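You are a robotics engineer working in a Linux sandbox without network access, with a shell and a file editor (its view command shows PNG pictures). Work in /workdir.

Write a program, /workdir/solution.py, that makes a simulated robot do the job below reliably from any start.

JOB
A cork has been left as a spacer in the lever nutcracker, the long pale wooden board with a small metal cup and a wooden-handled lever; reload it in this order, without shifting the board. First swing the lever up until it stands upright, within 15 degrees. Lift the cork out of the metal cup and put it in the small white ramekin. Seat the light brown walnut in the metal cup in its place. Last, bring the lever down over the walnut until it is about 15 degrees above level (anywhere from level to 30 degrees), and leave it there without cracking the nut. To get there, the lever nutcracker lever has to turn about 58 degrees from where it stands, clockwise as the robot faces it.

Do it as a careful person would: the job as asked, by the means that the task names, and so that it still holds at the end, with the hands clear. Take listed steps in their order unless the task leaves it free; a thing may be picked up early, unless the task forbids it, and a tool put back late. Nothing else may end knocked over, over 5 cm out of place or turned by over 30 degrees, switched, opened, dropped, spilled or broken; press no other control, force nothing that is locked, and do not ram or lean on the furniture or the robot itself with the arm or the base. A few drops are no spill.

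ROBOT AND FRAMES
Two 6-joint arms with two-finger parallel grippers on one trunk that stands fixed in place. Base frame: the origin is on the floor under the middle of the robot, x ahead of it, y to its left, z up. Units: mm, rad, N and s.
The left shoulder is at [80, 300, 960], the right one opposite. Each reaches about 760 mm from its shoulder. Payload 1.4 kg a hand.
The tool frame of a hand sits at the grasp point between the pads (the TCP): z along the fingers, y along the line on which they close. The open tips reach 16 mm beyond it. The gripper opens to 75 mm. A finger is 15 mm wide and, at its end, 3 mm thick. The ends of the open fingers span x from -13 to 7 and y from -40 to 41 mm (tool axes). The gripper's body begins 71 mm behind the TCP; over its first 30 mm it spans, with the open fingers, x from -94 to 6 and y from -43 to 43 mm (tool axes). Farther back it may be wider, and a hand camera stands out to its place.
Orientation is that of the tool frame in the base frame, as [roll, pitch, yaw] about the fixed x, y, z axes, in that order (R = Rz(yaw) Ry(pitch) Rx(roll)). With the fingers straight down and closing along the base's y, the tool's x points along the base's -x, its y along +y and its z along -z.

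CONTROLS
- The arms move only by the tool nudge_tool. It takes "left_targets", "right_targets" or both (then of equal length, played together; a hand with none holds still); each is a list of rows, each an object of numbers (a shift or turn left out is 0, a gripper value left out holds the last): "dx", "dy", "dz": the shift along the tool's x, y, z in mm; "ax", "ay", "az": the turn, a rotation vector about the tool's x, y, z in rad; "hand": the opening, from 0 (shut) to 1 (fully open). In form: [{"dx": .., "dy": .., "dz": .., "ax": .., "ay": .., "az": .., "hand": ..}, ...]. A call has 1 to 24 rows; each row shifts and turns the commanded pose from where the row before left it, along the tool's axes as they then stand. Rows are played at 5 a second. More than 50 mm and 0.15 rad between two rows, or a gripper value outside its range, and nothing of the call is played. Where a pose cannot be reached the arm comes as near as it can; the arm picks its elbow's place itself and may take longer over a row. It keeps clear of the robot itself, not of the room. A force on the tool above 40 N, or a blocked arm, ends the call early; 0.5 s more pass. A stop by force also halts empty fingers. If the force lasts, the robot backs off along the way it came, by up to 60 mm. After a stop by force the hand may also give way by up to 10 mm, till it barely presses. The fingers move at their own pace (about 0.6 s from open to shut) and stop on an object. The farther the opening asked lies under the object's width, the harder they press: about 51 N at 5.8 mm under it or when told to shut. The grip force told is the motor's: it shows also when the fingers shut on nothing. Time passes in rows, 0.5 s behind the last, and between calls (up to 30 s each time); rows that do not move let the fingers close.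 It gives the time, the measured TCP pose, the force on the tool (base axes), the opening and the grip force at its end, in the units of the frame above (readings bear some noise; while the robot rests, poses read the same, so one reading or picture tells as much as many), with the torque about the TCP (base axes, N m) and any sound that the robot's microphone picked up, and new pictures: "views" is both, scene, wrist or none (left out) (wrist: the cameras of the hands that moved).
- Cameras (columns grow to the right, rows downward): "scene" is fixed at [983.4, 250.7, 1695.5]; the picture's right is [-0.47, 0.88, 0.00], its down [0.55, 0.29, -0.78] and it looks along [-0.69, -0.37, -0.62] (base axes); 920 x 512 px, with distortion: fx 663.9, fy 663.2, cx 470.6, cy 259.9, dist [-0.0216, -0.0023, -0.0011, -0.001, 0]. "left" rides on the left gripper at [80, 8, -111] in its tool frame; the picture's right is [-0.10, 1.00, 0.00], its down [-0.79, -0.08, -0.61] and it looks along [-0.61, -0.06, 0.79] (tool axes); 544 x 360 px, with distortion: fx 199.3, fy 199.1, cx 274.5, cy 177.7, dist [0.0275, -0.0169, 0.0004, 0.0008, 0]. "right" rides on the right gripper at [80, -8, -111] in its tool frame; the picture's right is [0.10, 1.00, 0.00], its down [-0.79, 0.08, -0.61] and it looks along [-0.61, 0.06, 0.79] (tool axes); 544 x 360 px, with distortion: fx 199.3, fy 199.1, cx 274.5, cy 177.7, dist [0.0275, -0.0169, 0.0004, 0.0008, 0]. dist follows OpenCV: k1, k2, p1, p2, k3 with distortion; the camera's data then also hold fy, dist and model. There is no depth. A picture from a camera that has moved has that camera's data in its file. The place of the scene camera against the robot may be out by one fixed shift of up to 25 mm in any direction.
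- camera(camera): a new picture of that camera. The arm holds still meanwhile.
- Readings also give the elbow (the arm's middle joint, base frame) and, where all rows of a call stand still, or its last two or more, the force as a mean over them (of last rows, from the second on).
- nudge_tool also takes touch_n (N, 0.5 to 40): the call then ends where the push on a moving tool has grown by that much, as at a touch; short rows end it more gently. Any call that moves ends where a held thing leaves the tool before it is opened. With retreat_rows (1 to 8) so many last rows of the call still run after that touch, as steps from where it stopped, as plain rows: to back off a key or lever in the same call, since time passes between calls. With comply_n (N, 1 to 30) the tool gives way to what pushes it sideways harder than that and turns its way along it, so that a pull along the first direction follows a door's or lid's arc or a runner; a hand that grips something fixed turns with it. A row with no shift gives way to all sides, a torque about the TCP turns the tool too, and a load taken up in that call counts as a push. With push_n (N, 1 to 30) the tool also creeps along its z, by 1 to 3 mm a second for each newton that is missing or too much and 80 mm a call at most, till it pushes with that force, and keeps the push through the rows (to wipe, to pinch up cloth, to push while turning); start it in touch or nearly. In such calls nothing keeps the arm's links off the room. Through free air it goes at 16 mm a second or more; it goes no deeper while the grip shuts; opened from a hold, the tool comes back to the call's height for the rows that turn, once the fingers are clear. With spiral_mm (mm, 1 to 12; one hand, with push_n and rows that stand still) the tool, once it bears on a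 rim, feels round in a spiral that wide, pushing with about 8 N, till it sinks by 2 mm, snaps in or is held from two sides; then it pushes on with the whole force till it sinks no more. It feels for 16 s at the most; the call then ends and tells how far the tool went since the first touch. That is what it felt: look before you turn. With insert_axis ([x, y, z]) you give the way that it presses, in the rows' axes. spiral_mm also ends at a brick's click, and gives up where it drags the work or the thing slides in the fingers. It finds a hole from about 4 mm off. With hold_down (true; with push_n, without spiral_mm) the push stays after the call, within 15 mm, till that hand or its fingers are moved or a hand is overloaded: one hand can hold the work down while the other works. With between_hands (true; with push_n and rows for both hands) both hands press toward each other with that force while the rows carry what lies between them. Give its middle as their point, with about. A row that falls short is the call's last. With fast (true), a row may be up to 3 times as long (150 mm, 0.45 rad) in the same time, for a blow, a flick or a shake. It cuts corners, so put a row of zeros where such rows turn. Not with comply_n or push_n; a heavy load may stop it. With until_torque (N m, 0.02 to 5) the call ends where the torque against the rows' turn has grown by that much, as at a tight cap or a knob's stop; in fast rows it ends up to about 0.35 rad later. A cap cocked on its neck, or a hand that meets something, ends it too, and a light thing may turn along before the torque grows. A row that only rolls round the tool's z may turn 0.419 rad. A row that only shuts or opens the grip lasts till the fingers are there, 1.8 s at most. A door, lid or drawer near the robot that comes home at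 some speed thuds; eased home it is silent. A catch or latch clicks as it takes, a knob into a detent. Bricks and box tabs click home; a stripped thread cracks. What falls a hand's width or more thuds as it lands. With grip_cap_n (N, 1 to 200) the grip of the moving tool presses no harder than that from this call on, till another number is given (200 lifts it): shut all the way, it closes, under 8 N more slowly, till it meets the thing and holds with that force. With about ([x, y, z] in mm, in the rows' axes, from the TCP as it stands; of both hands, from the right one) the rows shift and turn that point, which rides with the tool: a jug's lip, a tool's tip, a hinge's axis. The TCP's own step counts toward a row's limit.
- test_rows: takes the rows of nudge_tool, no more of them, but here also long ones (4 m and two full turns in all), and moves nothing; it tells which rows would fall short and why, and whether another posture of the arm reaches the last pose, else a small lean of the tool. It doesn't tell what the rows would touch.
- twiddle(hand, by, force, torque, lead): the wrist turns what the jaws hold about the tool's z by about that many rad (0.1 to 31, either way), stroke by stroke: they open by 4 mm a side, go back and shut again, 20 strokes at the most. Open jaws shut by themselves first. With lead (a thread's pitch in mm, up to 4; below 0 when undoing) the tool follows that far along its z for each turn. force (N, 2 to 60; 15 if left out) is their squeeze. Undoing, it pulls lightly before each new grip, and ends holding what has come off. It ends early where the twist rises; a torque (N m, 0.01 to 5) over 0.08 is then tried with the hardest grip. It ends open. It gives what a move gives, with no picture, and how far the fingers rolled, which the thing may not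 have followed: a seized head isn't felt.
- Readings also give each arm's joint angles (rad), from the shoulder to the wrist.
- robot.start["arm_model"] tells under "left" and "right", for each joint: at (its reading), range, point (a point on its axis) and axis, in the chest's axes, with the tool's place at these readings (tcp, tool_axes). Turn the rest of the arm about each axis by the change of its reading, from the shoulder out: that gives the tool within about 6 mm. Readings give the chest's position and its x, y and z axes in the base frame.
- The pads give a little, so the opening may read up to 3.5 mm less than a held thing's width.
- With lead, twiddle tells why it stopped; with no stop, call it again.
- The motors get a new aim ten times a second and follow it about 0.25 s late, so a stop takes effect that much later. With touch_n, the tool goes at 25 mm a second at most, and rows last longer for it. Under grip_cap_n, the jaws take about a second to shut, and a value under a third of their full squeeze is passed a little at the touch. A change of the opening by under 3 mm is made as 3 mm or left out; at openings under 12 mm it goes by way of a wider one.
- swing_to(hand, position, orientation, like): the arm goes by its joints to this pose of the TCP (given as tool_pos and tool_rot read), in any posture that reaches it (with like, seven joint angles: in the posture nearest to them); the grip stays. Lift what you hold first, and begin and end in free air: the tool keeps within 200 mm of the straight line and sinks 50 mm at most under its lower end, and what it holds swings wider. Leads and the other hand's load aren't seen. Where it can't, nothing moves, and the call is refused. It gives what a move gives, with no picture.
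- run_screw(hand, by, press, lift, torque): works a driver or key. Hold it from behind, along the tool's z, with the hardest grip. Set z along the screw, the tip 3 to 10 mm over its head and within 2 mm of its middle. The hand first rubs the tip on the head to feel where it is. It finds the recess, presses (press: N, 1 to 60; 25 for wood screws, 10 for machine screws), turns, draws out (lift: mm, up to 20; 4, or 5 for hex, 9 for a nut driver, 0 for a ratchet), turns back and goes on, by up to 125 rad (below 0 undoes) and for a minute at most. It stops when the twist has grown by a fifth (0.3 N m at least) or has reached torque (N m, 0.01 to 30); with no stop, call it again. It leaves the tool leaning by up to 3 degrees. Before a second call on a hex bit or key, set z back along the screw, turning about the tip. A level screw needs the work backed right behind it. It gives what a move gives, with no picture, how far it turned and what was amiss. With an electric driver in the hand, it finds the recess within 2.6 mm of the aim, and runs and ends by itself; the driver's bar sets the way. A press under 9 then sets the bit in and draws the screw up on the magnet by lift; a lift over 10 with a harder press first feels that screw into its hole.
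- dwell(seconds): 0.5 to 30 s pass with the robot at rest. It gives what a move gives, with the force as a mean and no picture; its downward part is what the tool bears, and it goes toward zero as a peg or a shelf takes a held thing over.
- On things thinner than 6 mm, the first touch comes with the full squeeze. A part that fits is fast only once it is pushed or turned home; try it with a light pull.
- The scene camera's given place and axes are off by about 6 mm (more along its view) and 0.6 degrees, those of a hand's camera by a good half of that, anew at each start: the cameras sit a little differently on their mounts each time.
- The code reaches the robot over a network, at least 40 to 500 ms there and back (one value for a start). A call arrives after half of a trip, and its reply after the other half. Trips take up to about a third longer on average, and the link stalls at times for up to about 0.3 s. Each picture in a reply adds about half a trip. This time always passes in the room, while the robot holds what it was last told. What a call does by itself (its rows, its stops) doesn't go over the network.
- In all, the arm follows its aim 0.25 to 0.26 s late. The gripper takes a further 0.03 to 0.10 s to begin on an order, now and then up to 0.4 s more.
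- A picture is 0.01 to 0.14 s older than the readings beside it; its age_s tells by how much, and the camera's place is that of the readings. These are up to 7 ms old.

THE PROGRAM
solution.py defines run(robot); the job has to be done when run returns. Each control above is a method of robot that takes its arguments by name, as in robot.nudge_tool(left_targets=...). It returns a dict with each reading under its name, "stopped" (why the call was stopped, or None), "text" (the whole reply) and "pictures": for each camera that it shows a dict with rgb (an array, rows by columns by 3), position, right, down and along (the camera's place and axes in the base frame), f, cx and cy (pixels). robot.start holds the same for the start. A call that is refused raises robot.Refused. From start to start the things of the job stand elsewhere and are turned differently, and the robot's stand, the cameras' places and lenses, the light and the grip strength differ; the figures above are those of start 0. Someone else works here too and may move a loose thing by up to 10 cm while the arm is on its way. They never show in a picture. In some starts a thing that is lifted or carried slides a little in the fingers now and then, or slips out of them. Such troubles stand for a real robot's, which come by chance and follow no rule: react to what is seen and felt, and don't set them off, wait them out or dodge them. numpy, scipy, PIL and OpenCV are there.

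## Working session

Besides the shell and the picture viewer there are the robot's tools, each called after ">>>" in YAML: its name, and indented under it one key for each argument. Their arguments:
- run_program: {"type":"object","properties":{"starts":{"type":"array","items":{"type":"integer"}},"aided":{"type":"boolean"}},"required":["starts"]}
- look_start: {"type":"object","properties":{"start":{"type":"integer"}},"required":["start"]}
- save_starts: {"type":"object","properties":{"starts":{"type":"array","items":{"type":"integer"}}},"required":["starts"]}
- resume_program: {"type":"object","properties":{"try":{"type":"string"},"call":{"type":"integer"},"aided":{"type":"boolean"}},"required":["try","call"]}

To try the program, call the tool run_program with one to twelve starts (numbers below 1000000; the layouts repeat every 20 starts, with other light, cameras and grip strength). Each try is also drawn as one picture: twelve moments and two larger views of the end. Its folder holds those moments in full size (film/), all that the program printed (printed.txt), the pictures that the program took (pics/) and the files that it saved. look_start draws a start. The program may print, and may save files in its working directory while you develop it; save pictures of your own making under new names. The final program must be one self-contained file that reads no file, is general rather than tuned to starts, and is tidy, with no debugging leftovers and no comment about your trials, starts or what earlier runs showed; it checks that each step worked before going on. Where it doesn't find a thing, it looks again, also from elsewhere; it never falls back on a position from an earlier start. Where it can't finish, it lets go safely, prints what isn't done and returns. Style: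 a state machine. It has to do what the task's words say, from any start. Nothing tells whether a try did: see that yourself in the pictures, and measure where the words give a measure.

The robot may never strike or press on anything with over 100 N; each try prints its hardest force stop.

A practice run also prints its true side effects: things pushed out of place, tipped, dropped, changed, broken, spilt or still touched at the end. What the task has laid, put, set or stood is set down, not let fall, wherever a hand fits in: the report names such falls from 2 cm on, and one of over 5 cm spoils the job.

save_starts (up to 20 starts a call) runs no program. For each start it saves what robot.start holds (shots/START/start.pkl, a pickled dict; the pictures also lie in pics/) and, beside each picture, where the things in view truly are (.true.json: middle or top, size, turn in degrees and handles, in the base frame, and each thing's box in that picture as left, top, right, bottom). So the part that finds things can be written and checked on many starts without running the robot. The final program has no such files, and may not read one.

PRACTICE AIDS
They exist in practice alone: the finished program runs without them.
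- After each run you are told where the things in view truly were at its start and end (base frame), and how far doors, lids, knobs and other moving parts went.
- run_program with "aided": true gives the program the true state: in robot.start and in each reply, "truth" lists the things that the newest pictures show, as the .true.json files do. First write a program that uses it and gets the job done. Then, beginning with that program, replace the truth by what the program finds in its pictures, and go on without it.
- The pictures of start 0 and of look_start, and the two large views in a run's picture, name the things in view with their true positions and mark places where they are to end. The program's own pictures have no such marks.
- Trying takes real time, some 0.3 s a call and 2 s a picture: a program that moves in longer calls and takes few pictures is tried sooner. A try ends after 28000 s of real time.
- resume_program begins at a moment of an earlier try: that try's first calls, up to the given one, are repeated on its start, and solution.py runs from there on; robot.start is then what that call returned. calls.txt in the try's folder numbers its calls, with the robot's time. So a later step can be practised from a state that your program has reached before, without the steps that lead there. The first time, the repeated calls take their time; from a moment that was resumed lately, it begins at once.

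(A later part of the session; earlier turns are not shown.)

```bash
cd /workdir && cat src/e_states.py
```

```text
# ---------------------------------------------------------------- the state machine

LEVER_UP, LEVER_DOWN = np.radians([94, 16])
UP_RANGE, DOWN_RANGE = np.radians([[84, 103], [7, 23]])
GRIP_FORCE = 25.0
GRIP_WIDTHS = {CORK: (14, 44), WALNUT: (23, 38), HANDLE: (17, 28)}
MOST_SETBACKS, MOST_FAILED_SURVEYS, MOST_STEPS = 10, 3, 70

# Stances of the left hand, mirrored for the right one: heading and tilt in degrees, and the TCP's place.
CALIBRATION_STANCES = [(0, 85, 380, 300, 1200), (-10, 75, 380, 280, 1200), (12, 95, 370, 320, 1230)]
SURVEY_STANCES = [[(-15, 30, 320, 250, 1160), (-25, 45, 370, 220, 1200)],
                  [(-30, 44, 340, 370, 1160), (5, 40, 340, 150, 1165)]]
REST_STANCE = (10, 45, 330, 360, 1150)


def stance_pose(arm, stance):
    heading, tilt, x, y, z = stance
    return pose_of(attitude(arm.sign * heading, tilt), [x, arm.sign * y, z])


class State(enum.Enum):
    PREPARE = enum.auto()
    SURVEY = enum.auto()
    RAISE_LEVER = enum.auto()
    PICK = enum.auto()
    PUT = enum.auto()
    LOWER_LEVER = enum.auto()
    RECOVER = enum.auto()
    GIVE_UP = enum.auto()
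    END = enum.auto()


@dataclass
class Carry:
    """A thing on its way: the arm, how the thing was turned, and the attitude and merit of its grasp."""
    arm: Arm
    part: Part
    rotation: np.ndarray
    taken: int
    merit: float


class Job:
    """Each state does one step, checks it, and names the next state from what has been seen."""

    def __init__(self, robot):
        self.rig = Rig(robot)
        self.world = None
        self.carry = None
        self.attempt = None
        self.cork_left_in = "cup"
        self.failed_surveys = 0

    def run(self):
        handlers = {State.PREPARE: self.prepare, State.SURVEY: self.survey, State.RAISE_LEVER: self.raise_lever,
                    State.PICK: self.pick, State.PUT: self.put, State.LOWER_LEVER: self.lower_lever,
                    State.RECOVER: self.recover, State.GIVE_UP: self.give_up}
        state, setbacks, steps = State.PREPARE, 0, 0
        while state is not State.END:
            steps += 1
            if setbacks > MOST_SETBACKS or self.failed_surveys > MOST_FAILED_SURVEYS or steps > MOST_STEPS:
                state = State.GIVE_UP
            TRACE("=====", state.name)
            try:
                state = handlers[state]()
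            except Setback as setback:
                print(f"{state.name}: {setback}")
                TRACE("SETBACK", setback)
                state, setbacks = State.RECOVER, setbacks + 1

    def next_part(self):
        """The loose thing that has to be moved next, if any."""
        if self.world.site_of(CORK) != "ramekin":
            return CORK
        return WALNUT if self.world.site_of(WALNUT) != "cup" else None

    def lever_within(self, limits):
        return limits[0] < self.world.angle < limits[1]

    def next_state(self):
        if self.next_part():
            return State.PICK if self.lever_within(UP_RANGE) else State.RAISE_LEVER
        return State.END if self.lever_within(DOWN_RANGE) else State.LOWER_LEVER

    # ------------------------------------------------------------ states

    def prepare(self):
        """Bring the hands up over the counter, and find how each camera sits on its hand."""
        for arm in self.rig.arms:
            arm.straight(shifted(arm.pose, max(USUAL_COUNTER_HEIGHT + 100 - arm.pose[2, 3], 0) * Z), 40)
            arm.set_fingers(FULL_OPENING)
            arm.mount = None
        looks = []
        for stance in CALIBRATION_STANCES:
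            self.take_stance(stance)
            looks.append(self.rig.look(self.rig.arms))
        for arm, views in zip(self.rig.arms, zip(*looks)):
            mount = true_mount(views)
            TRACE("mount", mount[:3, 3] - views[0].mount[:3, 3])
            arm.mount = mount if length(mount[:3, 3] - views[0].mount[:3, 3]) < 16 else views[0].mount
        return State.SURVEY

    def survey(self):
        """Find everything afresh; what is missing is looked for again from other places."""
        views, missing = [], ["nutcracker"]
        for stances in SURVEY_STANCES:
            for stance in stances:
                self.take_stance(stance)
                views += self.look(self.rig.arms, scene=stance is stances[0])
            world, fitting = find_nutcracker(views)
            if world:
                self.world, world.strictness = world, max(1 - 0.07 * self.failed_surveys, 0.8)
                self.find_things(fitting)
                missing = [part.name for part in (RAMEKIN, CORK, WALNUT) if part not in world.things]
            if not missing:
                self.failed_surveys = 0
                return self.next_state()
        self.failed_surveys += 1
        raise Setback("could not find the " + " and the ".join(missing))

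    def raise_lever(self):
        self.move_lever(LEVER_UP)
        return self.next_state()

    def lower_lever(self):
        self.move_lever(LEVER_DOWN)
        return State.SURVEY

    def pick(self):
        """Take the next thing with the hand that suits best, and lift it clear."""
        world, part = self.world, self.next_part()
        pose = world.things[part].pose
        if part is CORK:
            self.cork_left_in = None
        arm, choice, merit = plan_pick(world, self.rig.arms, part)
        self.rest(self.rig.other(arm))
        arm.set_fingers(finger_gap(world, part, pose, False))
        grasp = self.approach(arm, grasp_poses(world, part, pose, False)[choice], part)
        if grasp is None:
            return State.PICK
        at, over, near, _ = stations(world, grasp)
        arm.go_exactly(over)
        arm.go_exactly(at, 6)
        TRACE3("at", arm, at)
        arm.set_fingers(0, GRIP_FORCE)
        TRACE3("gripped", arm, at)
        pose = world.things.pop(part).pose
        self.check_grip(arm, part)
        arm.load = held_body(arm, part, pose)
        self.carry = Carry(arm, part, pose[:3, :3], choice, merit)
        arm.straight(shifted(over, 6 * Z), 6)
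        arm.straight(shifted(near, 6 * Z))
        self.check_grip(arm, part)
        return State.PUT

    def put(self):
        """Set the carried thing down, and look whether it is there."""
        world, carry = self.world, self.carry
        arm, part = carry.arm, carry.part
        pose, choice = plan_put(world, arm, self.rig.other(arm), part, carry.rotation, carry.taken, carry.merit)
        pose = self.set_down(pose, choice)
        if pose is None:
            return State.PUT
        if world.site(pose[:3, 3])[0] == "ramekin":
            self.cork_left_in = "ramekin"
            cork = self.look_into_ramekin()
            if not cork:
                raise Setback("the cork is not to be seen in the ramekin")
            world.things[CORK] = cork
        else:
            world.things[part] = Body([part], pose)
            self.observe(arm, part)
        self.attempt = None
        return self.next_state()

    def recover(self):
        """Note the attitude in which a step has failed, and free the hands."""
        if self.attempt:
            arm, rotation = self.attempt
            arm.failed_attitudes.append(rotation)
        self.let_go()
        self.attempt = None
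        return State.SURVEY if all(arm.mount is not None for arm in self.rig.arms) else State.PREPARE

    def give_up(self):
        """Free the hands, bring them to rest and tell what is left undone."""
        for step in (self.let_go, *(functools.partial(self.rest, arm) for arm in self.rig.arms)):
            try:
                step()
            except Setback as setback:
                print(f"While letting go: {setback}")
        world = self.world
        goals = {"the cork in the ramekin": world and world.site_of(CORK) == "ramekin",
                 "the walnut in the cup": world and world.site_of(WALNUT) == "cup",
                 "the lever down over the walnut": world and not self.next_part() and self.lever_within(DOWN_RANGE)}
        undone = [goal for goal, done in goals.items() if not done] or ["the last check"]
        print("Could not finish. Not done, or not seen to be done: " + "; ".join(undone) + ".")
        return State.END

    # ------------------------------------------------------------ moving about

    def travel(self, arm, pose):
        arm.local_error = np.eye(4)
        goal = arm.solve(pose)
        route = find_route(self.world, arm, self.rig.other(arm), goal) if self.world else [goal]
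        arm.swing(route, 28 if arm.load else 42)

    def take_stance(self, stance):
        """Bring both hands into a stance, first the one that reaches out farther."""
        for arm in sorted(self.rig.arms, key=lambda arm: -length(arm.pose[:3, 3] - arm.base)):
            self.travel(arm, stance_pose(arm, stance))

    def rest(self, arm):
        pose = stance_pose(arm, REST_STANCE)
        if length(pose[:3, 3] - arm.pose[:3, 3]) > 40:
            self.travel(arm, pose)

    def approach(self, arm, grasp, watched):
        """Come near a tool pose, looking twice on the way.

        Gives that pose as the watched thing now stands, or None if it stands so that a new plan is needed.
        """
        def watched_pose():
            return self.world.things[watched].pose if watched else np.eye(4)

        self.attempt = arm, grasp[:3, :3]
        planned = watched_pose()
        shift = np.zeros(3)
        for station, move in ((3, self.travel), (2, Arm.go_exactly)):
            move(arm, shifted(stations(self.world, grasp)[station], shift))
            self.observe(arm, watched)
            shift = (watched_pose() - planned)[:3, 3]
            if length(shift) > 14 or abs(watched_pose()[:3, 2] @ planned[:3, 2]) < 0.93:
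                return None
        return shifted(grasp, shift)

    # ------------------------------------------------------------ looking

    def look(self, arms, scene=False):
        views = self.rig.look(arms, scene)
        for view, arm in itertools.product(views, self.rig.arms):
            view.hide_hand(arm)
        return views

    def observe(self, arm, watched=None):
        """Take a picture to learn the hand's true pose, and where a watched thing or the handle is."""
        world = self.world
        view, = self.look([arm])
        if arm.load:
            self.check_grip(arm, arm.load.parts[0])
        if not locate_hand(view, world, arm.load, watched):
            TRACE4([view], world, arm)
            raise Setback("the nutcracker is not where it was")
        if watched in world.things and not locate_thing(view, world, watched):
            TRACE4([view], world, arm)
            raise Setback(f"the {watched.name} is not where it was")
        arm.learn(view.joints, view.carrier.pose)
        TRACE4([view], world, arm)
        return view

    def go_and_see(self, target, elevation):
        """Bring the nearer hand to where it has a close view of a point; gives that arm."""
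        for arm in sorted(self.rig.arms, key=lambda arm: length(target - arm.base)):
            pose = plan_viewpoint(self.world, arm, target, elevation)
            if pose is not None:
                self.rest(self.rig.other(arm))
                self.travel(arm, pose)
                return arm
        raise Setback("no hand can come near enough to look")

    def look_into_ramekin(self):
        arm = self.go_and_see(self.world.things[RAMEKIN].pose[:3, 3], 60)
        return cork_in_ramekin([self.observe(arm, RAMEKIN)], self.world)

    def find_things(self, views):
        """Fill a new world with the loose things and the clutter."""
        world = self.world

        def note(part, thing):
            if thing:
                world.things[part] = thing

        def in_cup(part):
            return world.resting(part, np.eye(3), world.cup)

        if self.cork_left_in == "cup":
            note(CORK, Body([CORK], np.linalg.inv(world.cracker.pose) @ in_cup(CORK), world.cracker))
        for part in (RAMEKIN, WALNUT):
            note(part, find_thing(views, world, part))
        align(views, world, 2)
        for view in views:
            if isinstance(view, HandView):
                view.arm.learn(view.joints, view.carrier.pose)
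        world.clutter = find_clutter(views, world)
        TRACE4(views, world, None)
        if CORK not in world.things and RAMEKIN in world.things:
            note(CORK, (self.cork_left_in == "ramekin" and cork_in_ramekin(views, world)) or self.look_into_ramekin())
        missing = [part for part in (WALNUT, CORK) if part not in world.things]
        if missing:
            views = [self.observe(self.go_and_see(world.cup, 40))] + views
            world.clutter = []
            for part in missing:
                note(part, find_thing(views, world, part))
            world.clutter = find_clutter(views, world)
            TRACE4(views, world, None)

    # ------------------------------------------------------------ handling

    @staticmethod
    def holds(arm, part):
        return GRIP_WIDTHS[part][0] < arm.opening < GRIP_WIDTHS[part][1]

    def check_grip(self, arm, part):
        if not self.holds(arm, part):
            raise Setback(f"the {arm.side} hand does not hold the {part.name}")

    def set_down(self, pose, choice):
        """Leave the carried thing at a pose. Gives where it was left, or None if a new plan is needed."""
        world, arm, part = self.world, self.carry.arm, self.carry.part
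        site, surface = world.site(pose[:3, 3])
        grasp = self.approach(arm, grasp_poses(world, part, pose, True)[choice], RAMEKIN if site == "ramekin" else None)
        if grasp is None:
            return None
        hanging = grasp @ arm.load.place
        correction = (pose - hanging)[:3, 3] * (site == "cup")
        correction[2] = max(surface + part.extent(hanging[2, :3]) - hanging[2, 3], -5)
        at, over, near, far = stations(world, shifted(grasp, correction))
        TRACE("correction", correction, arm.load.place[:3, 3], hanging[:3, 2])
        arm.go_exactly(over)
        arm.go_exactly(shifted(at, 3 * Z), 6)
        arm.follow([arm.command + arm.solve(shifted(at, -3 * Z)) - arm.solve(shifted(at, 3 * Z))], 3)
        TRACE3("down", arm, at)
        self.check_grip(arm, part)
        left_at = arm.pose @ arm.load.place
        arm.set_fingers(max(finger_gap(world, part, pose, True), arm.opening + 8))
        arm.load = self.carry = None
        TRACE3("released", arm, at)
        arm.go_exactly(shifted(over, 4 * Z), 6)
        arm.follow(arm.solve(np.array([near, far])), 15)
        rotation = np.eye(3) if part is WALNUT or stands(part, left_at) else lying_like(left_at[:3, 2])
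        return world.resting(part, rotation, left_at[:3, 3])

    def let_go(self):
        """Set down what is still held, stop pressing, open the fingers a little and draw the hands back."""
        carry = self.carry
        if carry and self.holds(carry.arm, carry.part):
            self.set_down(*plan_parking(self.world, [carry.arm], carry.part, carry.rotation, carry.taken))
        self.carry = None
        for arm in (self.rig.right, self.rig.left):
            arm.load = None
            if self.world and clearance(self.world, arm, arm.joints, arm.opening) < 15:
                arm.follow([arm.joints], 12)
                on_lever = to_inner(self.world.lever.pose, arm.pose[:3, 3])
                if HANDLE.distance(on_lever) < 20:
                    arm.set_fingers(HANDLE_OPENING)
                    arm.straight(arm.pose @ HANDLE_STANDOFF)
                else:
                    arm.set_fingers(min(arm.opening + 6, FULL_OPENING))
                    arm.straight(shifted(arm.pose, 40 * Z))

    def move_lever(self, target):
        """The left hand holds the board down while the right one swings the lever by its handle."""
        world, (left, right) = self.world, self.rig.arms
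        grip = plan_lever_grip(world, right, target)
        hold = plan_hold(world, left, right, grip, min(world.angle, target))
        tip = to_outer(hold, PRESSING_TIP)
        self.rest(right)
        left.set_fingers(0)
        self.travel(left, shifted(hold, 50 * Z))
        self.observe(left, HANDLE)
        left.go_exactly(shifted(hold, 8 * Z))
        stretch = np.abs(left.pressing(hold, -HOLDING_FORCE * Z, tip) - left.solve(hold)).max()
        forces = np.linspace(0, HOLDING_FORCE * min(1, 0.29 / stretch), 6)
        pressing = [left.pressing(hold, -force * Z, tip) for force in forces]
        left.follow(pressing, 10)
        TRACE3("held", left, hold)
        if length(to_outer(left.pose, PRESSING_TIP) - tip) > 25:
            raise Setback("the left hand does not rest on the board")
        board = Body(world.cracker.parts, world.cracker.place)
        self.track_board(board, (8, 8, 8, 0.03, 0.03, 0.03), 9)
        right.set_fingers(HANDLE_OPENING)
        self.travel(right, world.lever.pose @ grip @ HANDLE_STANDOFF)
        self.observe(right, HANDLE)
        right.go_exactly(world.lever.pose @ grip)
        right.set_fingers(0)
        self.check_grip(right, HANDLE)
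        self.swing_lever(right, target, board)
        right.set_fingers(HANDLE_OPENING)
        right.straight(right.pose @ HANDLE_STANDOFF)
        left.follow(pressing[::-1], 12)
        left.straight(shifted(hold, 40 * Z))
        self.observe(left, HANDLE)

    def track_board(self, board, play, coarsest):
        """Fit a body to the board as the hand that holds it down sees it."""
        views = self.look([self.rig.left])
        fit(views, [board], {board: play}, coarsest, [self.world.lever])
        TRACE6(views[0], board)

    def swing_lever(self, arm, target, board):
        """Push harder until the hinge gives, then go on in steps, with the push that keeps the lever in pace.

        If the board's hinge end begins to slide sideways, the hand steers against that.
        """
        world, home = self.world, board.pose
        grip = np.linalg.inv(world.lever.pose) @ arm.pose
        way = np.sign(target - world.angle)
        aim, force = world.angle, 3.0

        def push(angles):
            try:
                arm.follow([lever_command(world, arm, grip, angle, way * force) for angle in angles], 10)
            finally:
                _, along, up = to_inner(world.cracker.pose, arm.pose[:3, 3]) - PIVOT
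                world.lever.place = lever_frame(np.arctan2(up, along) - np.arctan2(grip[2, 3], grip[1, 3]))
            TRACE5(np.degrees(angles[-1]), force, np.degrees(world.angle), arm)
            self.check_grip(arm, HANDLE)

        while way * (world.angle - aim) < 0.06:
            force += 1.5
            if force > 28:
                raise Setback("the lever does not give way")
            push([aim])
        for _ in range(25):
            remaining = way * (target - world.angle)
            if remaining < 0.025:
                break
            before, aim = aim, world.angle + way * min(0.2, 0.6 * remaining + 0.01)
            push(np.linspace(before, aim, 4)[1:])
            force = np.clip(force + 27 * way * (aim - world.angle), 0, 28)
            self.track_board(board, (3, 1, 0, 0, 0, 0.012), 3)
            drift = to_inner(home, board.pose[:3, 3])
            TRACE2("drift", drift)
            if length(drift) > 15:
                raise Setback("the board slides")
            grip = shifted(grip, -0.8 * np.clip(drift[0], -4, 4) * X)
        force = 0.0
        push([world.angle])


def run(robot):
    Job(robot).run()
```

```bash
cd /workdir && mkdir -p v && python -c "
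import cv2,numpy as np
d='runs/021_start998016/pics/'
ims=[cv2.imread(d+n+'.png') for n in ['133_left','140_left','156_left','164_left','172_left','192_left']]
cv2.imwrite('v/z.png',np.vstack([np.hstack(ims[:3]),np.hstack(ims[3:])]))
"; sed -n 140,200p runs/021_start998016/calls.txt | tr '\n' ';'
```

```text
140 261.5 s nudge_tool;141 262.4 s nudge_tool;142 264.3 s nudge_tool;143 265.8 s nudge_tool;144 267.5 s nudge_tool;145 269.1 s nudge_tool;146 270.0 s nudge_tool;147 270.9 s nudge_tool;148 272.8 s nudge_tool;149 273.7 s nudge_tool;150 275.4 s nudge_tool;151 276.3 s nudge_tool;152 277.8 s nudge_tool;153 278.7 s nudge_tool;154 281.2 s nudge_tool;155 283.1 s nudge_tool;156 284.9 s nudge_tool;157 290.5 s nudge_tool;158 291.6 s nudge_tool;159 292.6 s nudge_tool;160 294.5 s nudge_tool;161 295.4 s nudge_tool;162 297.0 s nudge_tool;163 297.9 s nudge_tool;164 298.8 s nudge_tool;165 299.7 s nudge_tool;166 300.6 s nudge_tool;167 302.4 s nudge_tool;168 303.3 s nudge_tool;169 304.2 s nudge_tool;170 305.9 s nudge_tool;171 307.6 s nudge_tool;172 309.8 s nudge_tool;173 312.0 s nudge_tool;174 313.5 s nudge_tool;175 315.5 s nudge_tool;176 316.4 s nudge_tool;177 319.2 s nudge_tool;178 322.4 s nudge_tool;179 323.3 s nudge_tool;180 325.3 s nudge_tool;181 326.8 s nudge_tool;182 327.7 s nudge_tool;183 332.0 s nudge_tool;184 333.0 s nudge_tool;185 334.5 s nudge_tool;186 337.9 s nudge_tool;187 338.8 s nudge_tool;188 341.2 s nudge_tool;189 342.1 s nudge_tool;190 343.7 s nudge_tool;191 345.4 s nudge_tool;192 346.9 s nudge_tool;193 348.6 s nudge_tool;194 351.3 s nudge_tool;195 353.1 s nudge_tool;196 354.8 s nudge_tool;197 356.5 s nudge_tool;198 358.2 s nudge_tool;199 359.9 s nudge_tool;200 363.5 s nudge_tool;
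```

View /workdir/v/z.png

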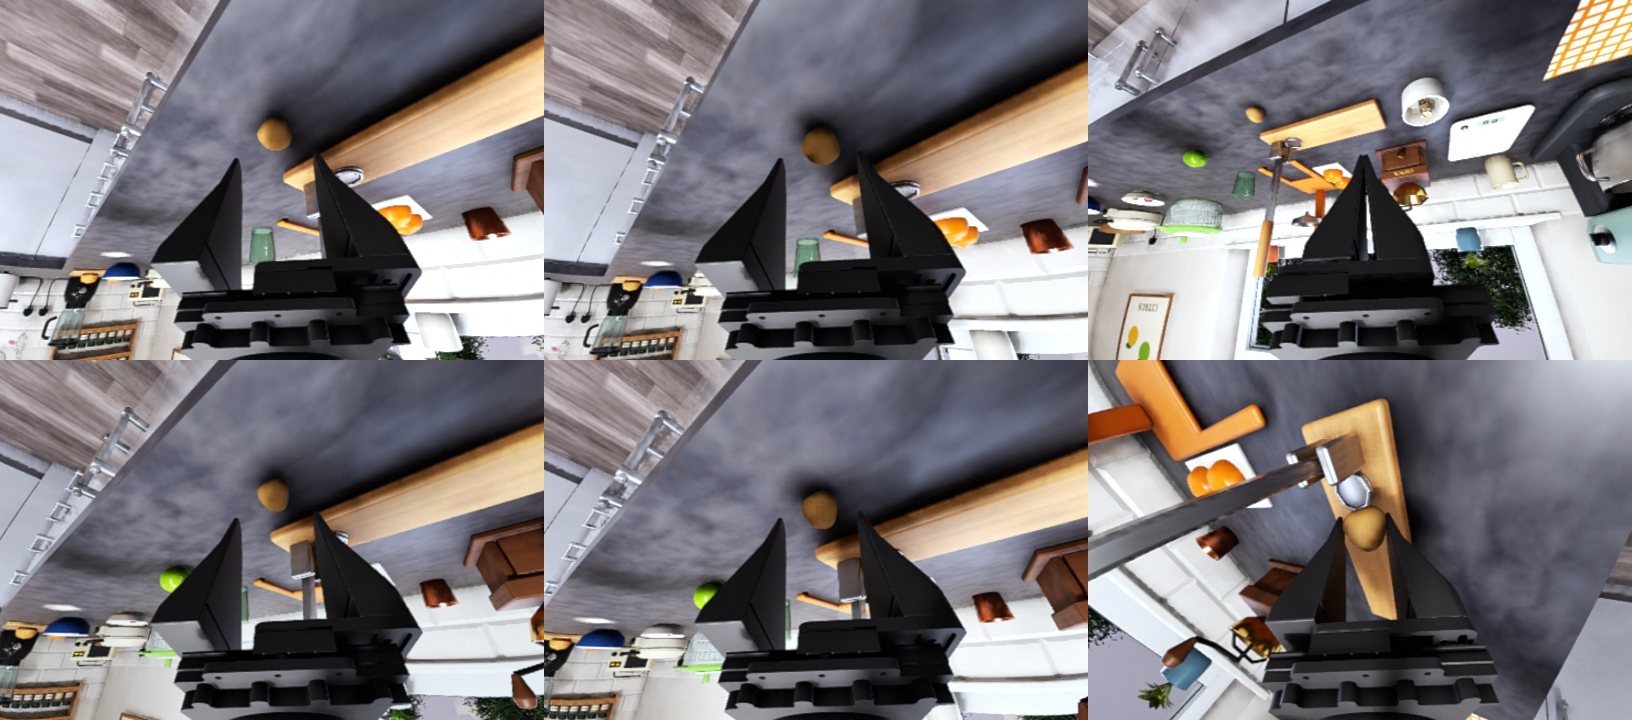

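```bash
cd /workdir && cat src/b_arm.py
```

```text
# ---------------------------------------------------------------- the arms

SHOULDER_OFFSET, UPPER_ARM, FOREARM, FOREARM_BEND, WRIST = 20.0, 264.0, 252.3, 0.2402, 74.0
TCP_FROM_WRIST = np.array([44.0, 0.0, 166.5])
JOINT_LOW = np.array([-2.2, -1.2, 0.58, -1.5, -1.45, -2.0])
JOINT_HIGH = np.array([2.2, 2.0, 2.8, 1.5, 1.45, 2.0])
JOINT_STOPS = np.array([[-2.5, -1.5, 0.45, -1.52, -1.52, -2.04], [2.5, 2.04, 3.0, 1.52, 1.52, 2.04]])
# N mm for each rad; then how far a command leads the reading when a joint begins to move, usually and at most.
JOINT_STIFFNESS = np.array([80.0, 80.0, 80.0, 10.0, 10.0, 10.0]) * 1000
JOINT_FRICTION = np.array([0.004, 0.007, 0.007, 0.005, 0.005, 0.004])
JOINT_SLACK = np.array([0.012, 0.025, 0.022, 0.018, 0.015, 0.015])
FULL_OPENING = 75.0
# A finger's cross sections: tool z, tool x of its back edge, thickness. Its front edge is straight.
FINGER = [(15, -5, 3), (8, -11, 4), (0, -17, 5), (-10, -26, 6.5), (-20, -35, 10), (-30, -46, 14),
          (-40, -58, 17), (-48, -72, 20), (-57, -92, 22)]
FINGER_FRONT = 7.0


def hand_balls(sign, opening):
    """Balls (x, y, z, radius) in the tool's frame that outline the fingers, the body and the camera."""
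    balls = []
    for (z, back, thickness), side in itertools.product(FINGER, (-1, 1)):
        count = int((FINGER_FRONT - back) / (thickness + 1)) + 1
        balls += [(x, side * (opening + thickness) / 2, z, thickness / 2)
                  for x in np.linspace(back + 0.4 * thickness, FINGER_FRONT - 0.4 * thickness, count)]
    for z in (-68, -90):
        balls += [(x, y, z, 0) for x in np.linspace(-94, 6, 8) for y in (-43, 43)]
        balls += [(x, y, z, 0) for x in (-94, 6) for y in np.linspace(-29, 29, 5)]
    balls += [(-44, 0, z, 31) for z in (-105, -130, -155, -180)] + [(-83, 0, -100, 16)]
    balls += [(x, sign * 5, -123, 8) for x in range(0, 80, 18)] + [(89, sign * 9, -123, 18)]
    return np.array(balls, float)


class Arm:
    """Kinematics and motion of one arm.

    The joints act as springs between command and reading, and their readings are off by angles that are
    learnt from the hand's camera. Joint values are as read or commanded; tool poses are the true ones.
    """

    def __init__(self, rig, side):
        self.rig, self.side = rig, side
        self.sign = 1 if side == "left" else -1
        self.base = np.array([60.0, 300.0 * self.sign, 0.0]) + rig.reading["chest position"]
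        self.command = self.joints
        self.lead_up, self.lead_down = JOINT_FRICTION, -JOINT_FRICTION
        self.sightings = [np.hstack([75 * np.eye(6), np.zeros((6, 1))])]
        self.sighted_postures = []
        self.offsets, self.local_error = np.zeros(6), np.eye(4)
        self.failed_attitudes = []
        self.mount = None
        self.load = None

    @property
    def read_pose(self):
        reading = self.rig.reading
        return pose_of(Rotation.from_euler("xyz", reading[self.side + "_tool_rot"]).as_matrix(),
                       reading[self.side + "_tool_pos"])

    @property
    def joints(self):
        return self.invert(self.read_pose)

    @property
    def pose(self):
        return self.tool_at(self.joints)

    @property
    def opening(self):
        return self.rig.reading[self.side + "_width"]

    def invert(self, pose):
        """Swivel, shoulder, elbow, wrist pitch, yaw and roll; the elbow is straight if out of reach."""
        tool_x, tool_z = pose[..., :3, 0], pose[..., :3, 2]
        wrist = pose[..., :3, 3] - pose[..., :3, :3] @ TCP_FROM_WRIST - self.base
        ahead = unit(wrist * [1, 1, 0])
        yaw = np.arcsin(np.clip((tool_z * np.cross(Z, ahead)).sum(-1), -1, 1))
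        pitch = np.arctan2((tool_z * ahead).sum(-1), tool_z[..., 2]) % (2 * np.pi)
        out = length(wrist[..., :2]) - SHOULDER_OFFSET - WRIST * np.sin(pitch)
        up = wrist[..., 2] - WRIST * np.cos(pitch)
        bend = np.arccos(np.clip((out ** 2 + up ** 2 - UPPER_ARM ** 2 - FOREARM ** 2)
                                 / (2 * UPPER_ARM * FOREARM), -1, 1))
        shoulder = np.arctan2(out, up) - np.arctan2(FOREARM * np.sin(bend), UPPER_ARM + FOREARM * np.cos(bend))
        elbow = bend + FOREARM_BEND
        unrolled = np.cos(pitch)[..., None] * ahead - np.sin(pitch)[..., None] * Z
        roll = np.arctan2((np.cross(unrolled, tool_x) * tool_z).sum(-1), (unrolled * tool_x).sum(-1))
        swivel = np.arctan2(ahead[..., 1], ahead[..., 0])
        return np.stack([swivel, shoulder, elbow, pitch - shoulder - elbow, yaw, roll], -1)

    def chain(self, joints):
        """The tool's pose, and the places of shoulder, elbow, pitch joint and yaw motor."""
        swivel, shoulder, elbow, wrist, yaw, roll = np.moveaxis(joints, -1, 0)[..., None]
        ahead = np.cos(swivel) * X + np.sin(swivel) * Y

        def along(angle):
            return np.sin(angle) * ahead + np.cos(angle) * Z

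        pitch = shoulder + elbow + wrist
        at_shoulder = self.base + SHOULDER_OFFSET * ahead
        at_elbow = at_shoulder + UPPER_ARM * along(shoulder)
        at_pitch = at_elbow + FOREARM * along(shoulder + elbow - FOREARM_BEND)
        at_wrist = at_pitch + WRIST * along(pitch)
        unrolled = along(pitch + np.pi / 2)
        tool_z = np.cos(yaw) * along(pitch) + np.sin(yaw) * np.cross(Z, ahead)
        tool_x = np.cos(roll) * unrolled + np.sin(roll) * np.cross(tool_z, unrolled)
        axes = np.stack([tool_x, np.cross(tool_z, tool_x), tool_z], -1)
        at_motor = at_wrist - 63 * unrolled
        return pose_of(axes, at_wrist + axes @ TCP_FROM_WRIST), (at_shoulder, at_elbow, at_pitch, at_motor)

    def tool_at(self, joints):
        return self.chain(joints + self.offsets)[0] @ self.local_error

    def solve(self, pose):
        return self.invert(pose @ np.linalg.inv(self.local_error)) - self.offsets

    def room(self, joints):
        """How far the joints are from their limits; below 0 the posture is not to be used."""
        low = JOINT_LOW + np.maximum(-self.offsets * np.eye(6)[2], 0)
        return np.minimum(joints - low, JOINT_HIGH - joints).min(-1)

    def learn(self, joints, seen):
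        """Take in that the tool was seen at a pose while the joints read so."""
        step = 1e-4
        modelled = self.chain(joints + self.offsets)[0]
        poses = np.vstack([self.chain(joints + self.offsets + step * np.eye(6))[0], [seen]])
        turns = turn_vector(modelled[:3, :3].T @ poses[:, :3, :3])
        errors = np.hstack([poses[:, :3, 3] - modelled[:3, 3], 200 * turns])
        gains = errors[:6].T / step
        self.sightings.append(np.column_stack([gains, errors[6] + gains @ self.offsets]))
        equations = np.vstack(self.sightings)
        self.offsets = np.linalg.lstsq(equations[:, :6], equations[:, 6], rcond=None)[0]
        self.local_error = np.linalg.inv(self.chain(joints + self.offsets)[0]) @ seen
        self.sighted_postures.append(joints)

    def doubt(self):
        """A factor of about 1 on the errors to be expected; it grows away from the postures that were seen."""
        return 0.6 + 1.3 * min([np.abs(self.joints - joints).max() for joints in self.sighted_postures] + [1.3])

    def balls(self, joints, opening):
        """Middles and radii of balls that outline the whole arm."""
        pose, (shoulder, elbow, pitch, motor) = self.chain(joints + self.offsets)
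        pose = pose @ self.local_error
        hand = hand_balls(self.sign, opening)
        links = [motor] + [a + (b - a) * share for a, b in ((shoulder, elbow), (elbow, pitch))
                           for share in (0.2, 0.4, 0.6, 0.8, 1.0)]
        middles = hand[:, :3] @ np.swapaxes(pose[..., :3, :3], -1, -2) + pose[..., None, :3, 3]
        return np.concatenate([middles, np.stack(links, -2)], -2), np.r_[hand[:, 3], np.full(len(links), 44.0)]

    def pressing(self, pose, force, point):
        """The joint command that makes the arm, held at a pose, exert a force at a point."""
        joints, step = self.solve(pose), 1e-5
        local = np.append(to_inner(pose, point), 1)
        motion = (self.tool_at(joints + step * np.eye(6)) - self.tool_at(joints)) @ local / step
        return joints + motion[:, :3] @ force / JOINT_STIFFNESS

    def follow(self, path, pace):
        """Command a path of joint values, easing in and out, at about pace mm a row."""
        path = np.vstack([self.command, np.clip(path, *JOINT_STOPS)])
        fine = np.vstack([np.linspace(a, b, 12, endpoint=False) for a, b in zip(path, path[1:])] + [path[-1]])
        poses = self.chain(fine)[0]
        steps = np.linalg.inv(poses[:-1]) @ poses[1:]
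        effort = np.maximum(length(steps[:, :3, 3]), 340 * length(turn_vector(steps[:, :3, :3])))
        way = np.r_[0, np.cumsum(effort + 1e-9)]
        count = int(way[-1] / pace) + (3 if way[-1] > pace else 1)
        speed = np.minimum(np.minimum(np.arange(count), np.arange(count)[::-1]) + 1, 3)
        marks = np.r_[0, np.cumsum(speed)] / speed.sum() * way[-1]
        stations = np.stack([np.interp(marks, way, column) for column in fine.T], -1)
        poses = self.chain(stations)[0]
        steps = np.linalg.inv(poses[:-1]) @ poses[1:]
        rows = [dict(zip(("dx", "dy", "dz", "ax", "ay", "az"), row))
                for row in np.hstack([steps[:, :3, 3], turn_vector(steps[:, :3, :3])]).tolist()]
        for first in range(0, len(rows), 24):
            reply = self.rig.nudge(**{self.side + "_targets": rows[first:first + 24]})
            if reply["stopped"] or "out of reach" in reply["text"]:
                self.command = self.joints
                raise Setback(f"the {self.side} arm was held up ({reply['stopped'] or reply['text']})")
        self.command = path[-1]

    def swing(self, route, pace):
        """Move through free air, where the command can differ from the reading only by the joints' slack."""
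        self.follow(route, pace)
        self.command = self.joints + np.clip(self.command - self.joints, -JOINT_SLACK, JOINT_SLACK)

    def straight(self, goal, pace=15.0):
        """Move the tool along a straight line."""
        start = self.pose
        shares = np.linspace(0, 1, 7)[1:, None]
        rotation = start[:3, :3] @ turn(shares * turn_vector(start[:3, :3].T @ goal[:3, :3]))
        path = self.solve(pose_of(rotation, start[:3, 3] + shares * (goal[:3, 3] - start[:3, 3])))
        self.follow(path, pace)

    def settle(self, goal, tolerance=1.0):
        """Bring the reading onto a nearby goal, leading each joint by what its friction takes."""
        wanted = self.solve(goal)
        for _ in range(5):
            if length(self.pose[:3, 3] - goal[:3, 3]) < tolerance:
                break
            before = self.joints
            lag, lead = wanted - before, self.command - before
            lead = np.where(lag > 0, np.maximum(lead, self.lead_up), np.minimum(lead, self.lead_down))
            lead = np.where(np.abs(lag) < 0.0007, (self.lead_up + self.lead_down) / 2, lead)
            self.follow(wanted + np.clip(lead, -0.035, 0.035), 6.0)
            moved, lead = self.joints - before, self.command - self.joints
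            self.lead_up = np.where(moved > 0.002, lead, self.lead_up)
            self.lead_down = np.where(moved < -0.002, lead, self.lead_down)

    def go_exactly(self, goal, pace=15.0):
        self.straight(goal, pace)
        self.settle(goal)

    def set_fingers(self, opening, force=200.0):
        self.rig.nudge(**{self.side + "_targets": [{"hand": opening / FULL_OPENING}, {}, {}]}, grip_cap_n=force)


class Rig:
    """The robot with its latest readings."""

    def __init__(self, robot):
        self.robot, self.reading = robot, robot.start
        self.arms = self.left, self.right = Arm(self, "left"), Arm(self, "right")

    def other(self, arm):
        return self.right if arm is self.left else self.left

    def nudge(self, **arguments):
        try:
            self.reading = self.robot.nudge_tool(**arguments)
        except self.robot.Refused as refusal:
            raise Setback(f"a move was refused ({refusal})") from refusal
        return self.reading

    def look(self, arms, scene=False):
        """New views from some hands, and after them the scene camera's if it is asked for."""
        still = {arm.side + "_targets": [{}] for arm in arms}
        pictures = self.nudge(**still, views="both" if scene else "wrist")["pictures"]
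        views = []
        for arm in arms:
            picture = pictures[arm.side]
            mount = np.linalg.inv(arm.read_pose) @ camera_pose(picture) if arm.mount is None else arm.mount
            views.append(HandView(picture, arm, mount))
        if scene:
            views.append(View(pictures["scene"], Body([], camera_pose(pictures["scene"])), np.eye(4)))
        return views
```

```bash
cd /workdir && cmp solution.py final_v1.py && cat > solution.py <<'EOF'
def run(robot):
    s = robot.start
    print({k: s[k] for k in ("t", "left_tool_pos", "left_tool_rot", "left_width", "left_grasp_force", "left_contact_force", "stopped") if k in s})
    robot.camera(camera="left")
    robot.camera(camera="scene")
    s = robot.dwell(seconds=0.5)
    print({k: s[k] for k in ("t", "left_tool_pos", "left_width", "left_grasp_force", "left_contact_force", "stopped") if k in s})
EOF
```

```text
(no output)
```

>>> resume_program:
  try: "021_start998016"
  call: 148

```text
start 998016: the program ran to its end; ended at 275 s after 3 calls; force stops 0; side effects: none; picture: runs/022_start998016/film.png
truly, at the start (base frame, mm): lever nutcracker lever middle [560.0, 86.0, 1046.0], turned to -30.0 degrees (shut -95.0, open 6.0); bottle cork middle [560.0, -8.0, 955.0], turned 90.0 degrees; ramekin middle [550.0, 307.0, 933.0], turned -15.0 degrees; walnut middle [449.0, -19.0, 924.0], turned 25.0 degrees; nutcracker cup top [560.0, -8.0, 935.0], turned 180.0 degrees; lime middle [520.0, -300.0, 933.0], turned 90.0 degrees; top baking drawer middle [587.0, 450.0, 781.0], slid to 0.0 (shut 0.0, open 430.0); lever nutcracker middle [560.0, 72.0, 945.0], turned 180.0 degrees; bench cloth middle [498.0, 622.0, 911.0], its own corners [[607.0, 529.0, 911.0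], [592.0, 726.0, 911.0], [394.0, 712.0, 911.0], [409.0, 515.0, 911.0]], 100% lying open; juice glass middle [690.0, -310.0, 953.0], turned 90.0 degrees; kitchen scale tare button middle [684.0, 395.0, 929.0], slid to -0.0 (shut 0.0, open 2.0); third baking drawer middle [586.0, 450.0, 636.0], slid to 0.0 (shut 0.0, open 430.0); medium mixing bowl middle [552.0, -327.0, 557.0], turned -94.0 degrees; bowl cupboard right door middle [390.0, -499.0, 511.0], turned to 0.0 degrees (shut 0.0, open 95.0); bowl cupboard left door middle [390.0, -101.0, 511.0], turned to 0.0 degrees (shut 0.0, open 95.0)
truly, at the end (base frame, mm): lever nutcracker lever middle [560.0, -57.0, 1122.0], turned to -94.1 degrees (shut -95.0, open 6.0); bottle cork middle [563.0, 309.0, 934.0], turned 170.0 degrees; ramekin middle [550.0, 307.0, 933.0], turned -15.0 degrees; walnut middle [456.0, -21.0, 924.0], turned 9.0 degrees; nutcracker cup top [560.0, -8.0, 935.0], turned 180.0 degrees; lever nutcracker middle [560.0, 72.0, 945.0], turned 180.0 degrees; lime middle [520.0, -300.0, 933.0], turned 90.0 degrees; half orange middle [810.0, -30.0, 935.0], turned 90.0 degrees; juice glass middle [690.0, -310.0, 953.0], turned 90.0 degrees; small plastic board middle [850.0, -30.0, 913.0], turned 90.0 degrees; coffee mill drawer middle [778.0, 230.0, 950.0], turned -90.0 degrees; bowl cupboard left door middle [390.0, -101.0, 511.0], turned to 0.0 degrees (shut 0.0, open 95.0); hand coffee mill crank middle [801.0, 160.0, 1108.0], turned to -0.0 degrees (shut 0.0, open 360.0); hand coffee mill middle [800.0, 230.0, 995.0], turned -90.0 degrees; half orange middle [895.0, -30.0, 935.0], turned 90.0 degrees
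truly, parts that move: lever nutcracker lever turns from -95 (shut) to 6 (open) degrees: -30 at the start, -94.1 to -29.4 on the way, -94.1 at the end; top baking drawer slides from 0 (shut) to 430 (open) mm: 0 at the start, 0 to 0 on the way, 0 at the end; kitchen scale tare button slides from 0 (shut) to 2 (open) mm: -0 at the start, -0 to -0 on the way, -0 at the end; third baking drawer slides from 0 (shut) to 430 (open) mm: 0 at the start, 0 to 0 on the way, 0 at the end; bowl cupboard right door turns from 0 (shut) to 95 (open) degrees: 0 at the start, 0 to 0 on the way, 0 at the end; bowl cupboard left door turns from 0 (shut) to 95 (open) degrees: 0 at the start, 0 to 0 on the way, 0 at the end; hand coffee mill crank turns from 0 (shut) to 360 (open) degrees: -0 at the start, -0 to -0 on the way, -0 at the end
{'t': 272.8, 'left_tool_pos': [449.3, -21.6, 930.6], 'left_tool_rot': [3.127, 0.389, 2.585], 'left_width': 52.9, 'left_grasp_force': 0.1, 'left_contact_force': [0.4, -1.1, 0.2], 'stopped': None}
{'t': 274.7, 'left_tool_pos': [449.1, -21.7, 930.8], 'left_width': 52.9, 'left_grasp_force': 0.1, 'left_contact_force': [4.4, -3.3, 0.9], 'stopped': None}
```

```bash
cd /workdir && ls runs/022_start998016/pics && python -c "
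import cv2,numpy as np,glob
fs=sorted(glob.glob('runs/022_start998016/pics/*left.png'))
print(fs)
im=cv2.imread(fs[-1]); b=cv2.imread('runs/021_start998016/pics/140_left.png')
cv2.imwrite('v/z.png',np.hstack([cv2.resize(x[60:300,150:420],None,fx=3,fy=3,interpolation=cv2.INTER_CUBIC) for x in (b,im)]))
"
```

```text
182_left.json
182_left.png
183_scene.json
183_scene.png
['runs/022_start998016/pics/182_left.png']
```

View /workdir/v/z.png

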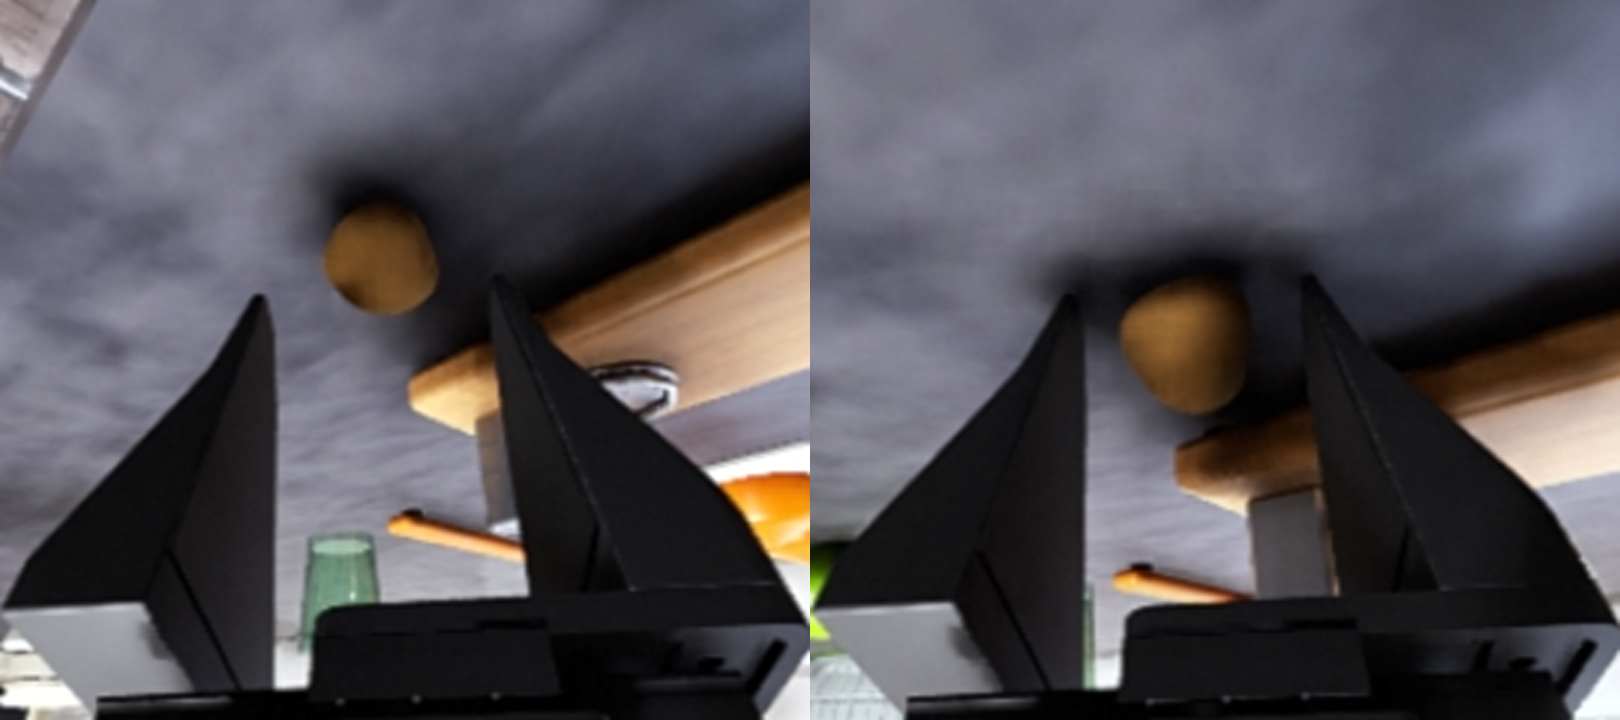

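>>> resume_program:
  try: "021_start998016"
  call: 149

```text
start 998016: the program ran to its end; ended at 276 s after 3 calls; force stops 0; side effects: none; picture: runs/023_start998016/film.png
truly, at the start (base frame, mm): lever nutcracker lever middle [560.0, 86.0, 1046.0], turned to -30.0 degrees (shut -95.0, open 6.0); bottle cork middle [560.0, -8.0, 955.0], turned 90.0 degrees; ramekin middle [550.0, 307.0, 933.0], turned -15.0 degrees; walnut middle [449.0, -19.0, 924.0], turned 25.0 degrees; nutcracker cup top [560.0, -8.0, 935.0], turned 180.0 degrees; lime middle [520.0, -300.0, 933.0], turned 90.0 degrees; top baking drawer middle [587.0, 450.0, 781.0], slid to 0.0 (shut 0.0, open 430.0); lever nutcracker middle [560.0, 72.0, 945.0], turned 180.0 degrees; bench cloth middle [498.0, 622.0, 911.0], its own corners [[607.0, 529.0, 911.0], [592.0, 726.0, 911.0], [394.0, 712.0, 911.0], [409.0, 515.0, 911.0]], 100% lying open; juice glass middle [690.0, -310.0, 953.0], turned 90.0 degrees; kitchen scale tare button middle [684.0, 395.0, 929.0], slid to -0.0 (shut 0.0, open 2.0); third baking drawer middle [586.0, 450.0, 636.0], slid to 0.0 (shut 0.0, open 430.0); medium mixing bowl middle [552.0, -327.0, 557.0], turned -94.0 degrees; bowl cupboard right door middle [390.0, -499.0, 511.0], turned to 0.0 degrees (shut 0.0, open 95.0); bowl cupboard left door middle [390.0, -101.0, 511.0], turned to 0.0 degrees (shut 0.0, open 95.0)
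truly, at the end (base frame, mm): lever nutcracker lever middle [560.0, -57.0, 1122.0], turned to -94.1 degrees (shut -95.0, open 6.0); ramekin middle [550.0, 307.0, 933.0], turned -15.0 degrees; walnut middle [456.0, -21.0, 924.0], turned 9.0 degrees; nutcracker cup top [560.0, -8.0, 935.0], turned 180.0 degrees; lever nutcracker middle [560.0, 72.0, 945.0], turned 180.0 degrees; lime middle [520.0, -300.0, 933.0], turned 90.0 degrees; half orange middle [810.0, -30.0, 935.0], turned 90.0 degrees; juice glass middle [690.0, -310.0, 953.0], turned 90.0 degrees; small plastic board middle [850.0, -30.0, 913.0], turned 90.0 degrees; coffee mill drawer middle [778.0, 230.0, 950.0], turned -90.0 degrees; bowl cupboard left door middle [390.0, -101.0, 511.0], turned to 0.0 degrees (shut 0.0, open 95.0); hand coffee mill crank middle [801.0, 160.0, 1108.0], turned to -0.0 degrees (shut 0.0, open 360.0); hand coffee mill middle [800.0, 230.0, 995.0], turned -90.0 degrees; half orange middle [895.0, -30.0, 935.0], turned 90.0 degrees
truly, parts that move: lever nutcracker lever turns from -95 (shut) to 6 (open) degrees: -30 at the start, -94.1 to -30 on the way, -94.1 at the end; top baking drawer slides from 0 (shut) to 430 (open) mm: 0 at the start, 0 to 0 on the way, 0 at the end; kitchen scale tare button slides from 0 (shut) to 2 (open) mm: -0 at the start, -0 to -0 on the way, -0 at the end; third baking drawer slides from 0 (shut) to 430 (open) mm: 0 at the start, 0 to 0 on the way, 0 at the end; bowl cupboard right door turns from 0 (shut) to 95 (open) degrees: 0 at the start, 0 to 0 on the way, 0 at the end; bowl cupboard left door turns from 0 (shut) to 95 (open) degrees: 0 at the start, 0 to 0 on the way, 0 at the end; hand coffee mill crank turns from 0 (shut) to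 360 (open) degrees: -0 at the start, -0 to -0 on the way, -0 at the end
{'t': 273.7, 'left_tool_pos': [449.6, -20.9, 934.7], 'left_tool_rot': [3.131, 0.402, 2.587], 'left_width': 52.9, 'left_grasp_force': 0.1, 'left_contact_force': [9.5, -9.5, 2.9], 'stopped': None}
{'t': 275.6, 'left_tool_pos': [449.0, -21.6, 934.5], 'left_width': 52.9, 'left_grasp_force': 0.0, 'left_contact_force': [5.6, -3.9, 2.4], 'stopped': None}
```

>>> resume_program:
  try: "021_start998016"
  call: 150

```text
start 998016: the program ran to its end; ended at 277 s after 3 calls; force stops 0; side effects: none; picture: runs/024_start998016/film.png
truly, at the start (base frame, mm): lever nutcracker lever middle [560.0, 86.0, 1046.0], turned to -30.0 degrees (shut -95.0, open 6.0); bottle cork middle [560.0, -8.0, 955.0], turned 90.0 degrees; ramekin middle [550.0, 307.0, 933.0], turned -15.0 degrees; walnut middle [449.0, -19.0, 924.0], turned 25.0 degrees; nutcracker cup top [560.0, -8.0, 935.0], turned 180.0 degrees; lime middle [520.0, -300.0, 933.0], turned 90.0 degrees; top baking drawer middle [587.0, 450.0, 781.0], slid to 0.0 (shut 0.0, open 430.0); lever nutcracker middle [560.0, 72.0, 945.0], turned 180.0 degrees; bench cloth middle [498.0, 622.0, 911.0], its own corners [[607.0, 529.0, 911.0], [592.0, 726.0, 911.0], [394.0, 712.0, 911.0], [409.0, 515.0, 911.0]], 100% lying open; juice glass middle [690.0, -310.0, 953.0], turned 90.0 degrees; kitchen scale tare button middle [684.0, 395.0, 929.0], slid to -0.0 (shut 0.0, open 2.0); third baking drawer middle [586.0, 450.0, 636.0], slid to 0.0 (shut 0.0, open 430.0); medium mixing bowl middle [552.0, -327.0, 557.0], turned -94.0 degrees; bowl cupboard right door middle [390.0, -499.0, 511.0], turned to 0.0 degrees (shut 0.0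, open 95.0); bowl cupboard left door middle [390.0, -101.0, 511.0], turned to 0.0 degrees (shut 0.0, open 95.0)
truly, at the end (base frame, mm): lever nutcracker lever middle [560.0, -57.0, 1122.0], turned to -94.1 degrees (shut -95.0, open 6.0); ramekin middle [550.0, 307.0, 933.0], turned -15.0 degrees; walnut middle [456.0, -21.0, 924.0], turned 9.0 degrees; nutcracker cup top [560.0, -8.0, 935.0], turned 180.0 degrees; lever nutcracker middle [560.0, 72.0, 945.0], turned 180.0 degrees; lime middle [520.0, -300.0, 933.0], turned 90.0 degrees; half orange middle [810.0, -30.0, 935.0], turned 90.0 degrees; juice glass middle [690.0, -310.0, 953.0], turned 90.0 degrees; small plastic board middle [850.0, -30.0, 913.0], turned 90.0 degrees; coffee mill drawer middle [778.0, 230.0, 950.0], turned -90.0 degrees; hand coffee mill crank middle [801.0, 160.0, 1108.0], turned to -0.0 degrees (shut 0.0, open 360.0); hand coffee mill middle [800.0, 230.0, 995.0], turned -90.0 degrees; bowl cupboard left door middle [390.0, -101.0, 511.0], turned to 0.0 degrees (shut 0.0, open 95.0); half orange middle [895.0, -30.0, 935.0], turned 90.0 degrees
truly, parts that move: lever nutcracker lever turns from -95 (shut) to 6 (open) degrees: -30 at the start, -94.1 to -30 on the way, -94.1 at the end; top baking drawer slides from 0 (shut) to 430 (open) mm: 0 at the start, 0 to 0 on the way, 0 at the end; kitchen scale tare button slides from 0 (shut) to 2 (open) mm: -0 at the start, -0 to -0 on the way, -0 at the end; third baking drawer slides from 0 (shut) to 430 (open) mm: 0 at the start, 0 to 0 on the way, 0 at the end; bowl cupboard right door turns from 0 (shut) to 95 (open) degrees: 0 at the start, 0 to 0 on the way, 0 at the end; bowl cupboard left door turns from 0 (shut) to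 95 (open) degrees: 0 at the start, 0 to 0 on the way, 0 at the end; hand coffee mill crank turns from 0 (shut) to 360 (open) degrees: -0 at the start, -0 to -0 on the way, -0 at the end
{'t': 275.4, 'left_tool_pos': [450.6, -22.8, 937.5], 'left_tool_rot': [3.136, 0.409, 2.585], 'left_width': 52.9, 'left_grasp_force': 0.1, 'left_contact_force': [4.7, -5.0, 2.4], 'stopped': None}
{'t': 277.2, 'left_tool_pos': [450.2, -23.6, 937.4], 'left_width': 52.9, 'left_grasp_force': 0.1, 'left_contact_force': [-1.0, 1.2, -0.2], 'stopped': None}
```

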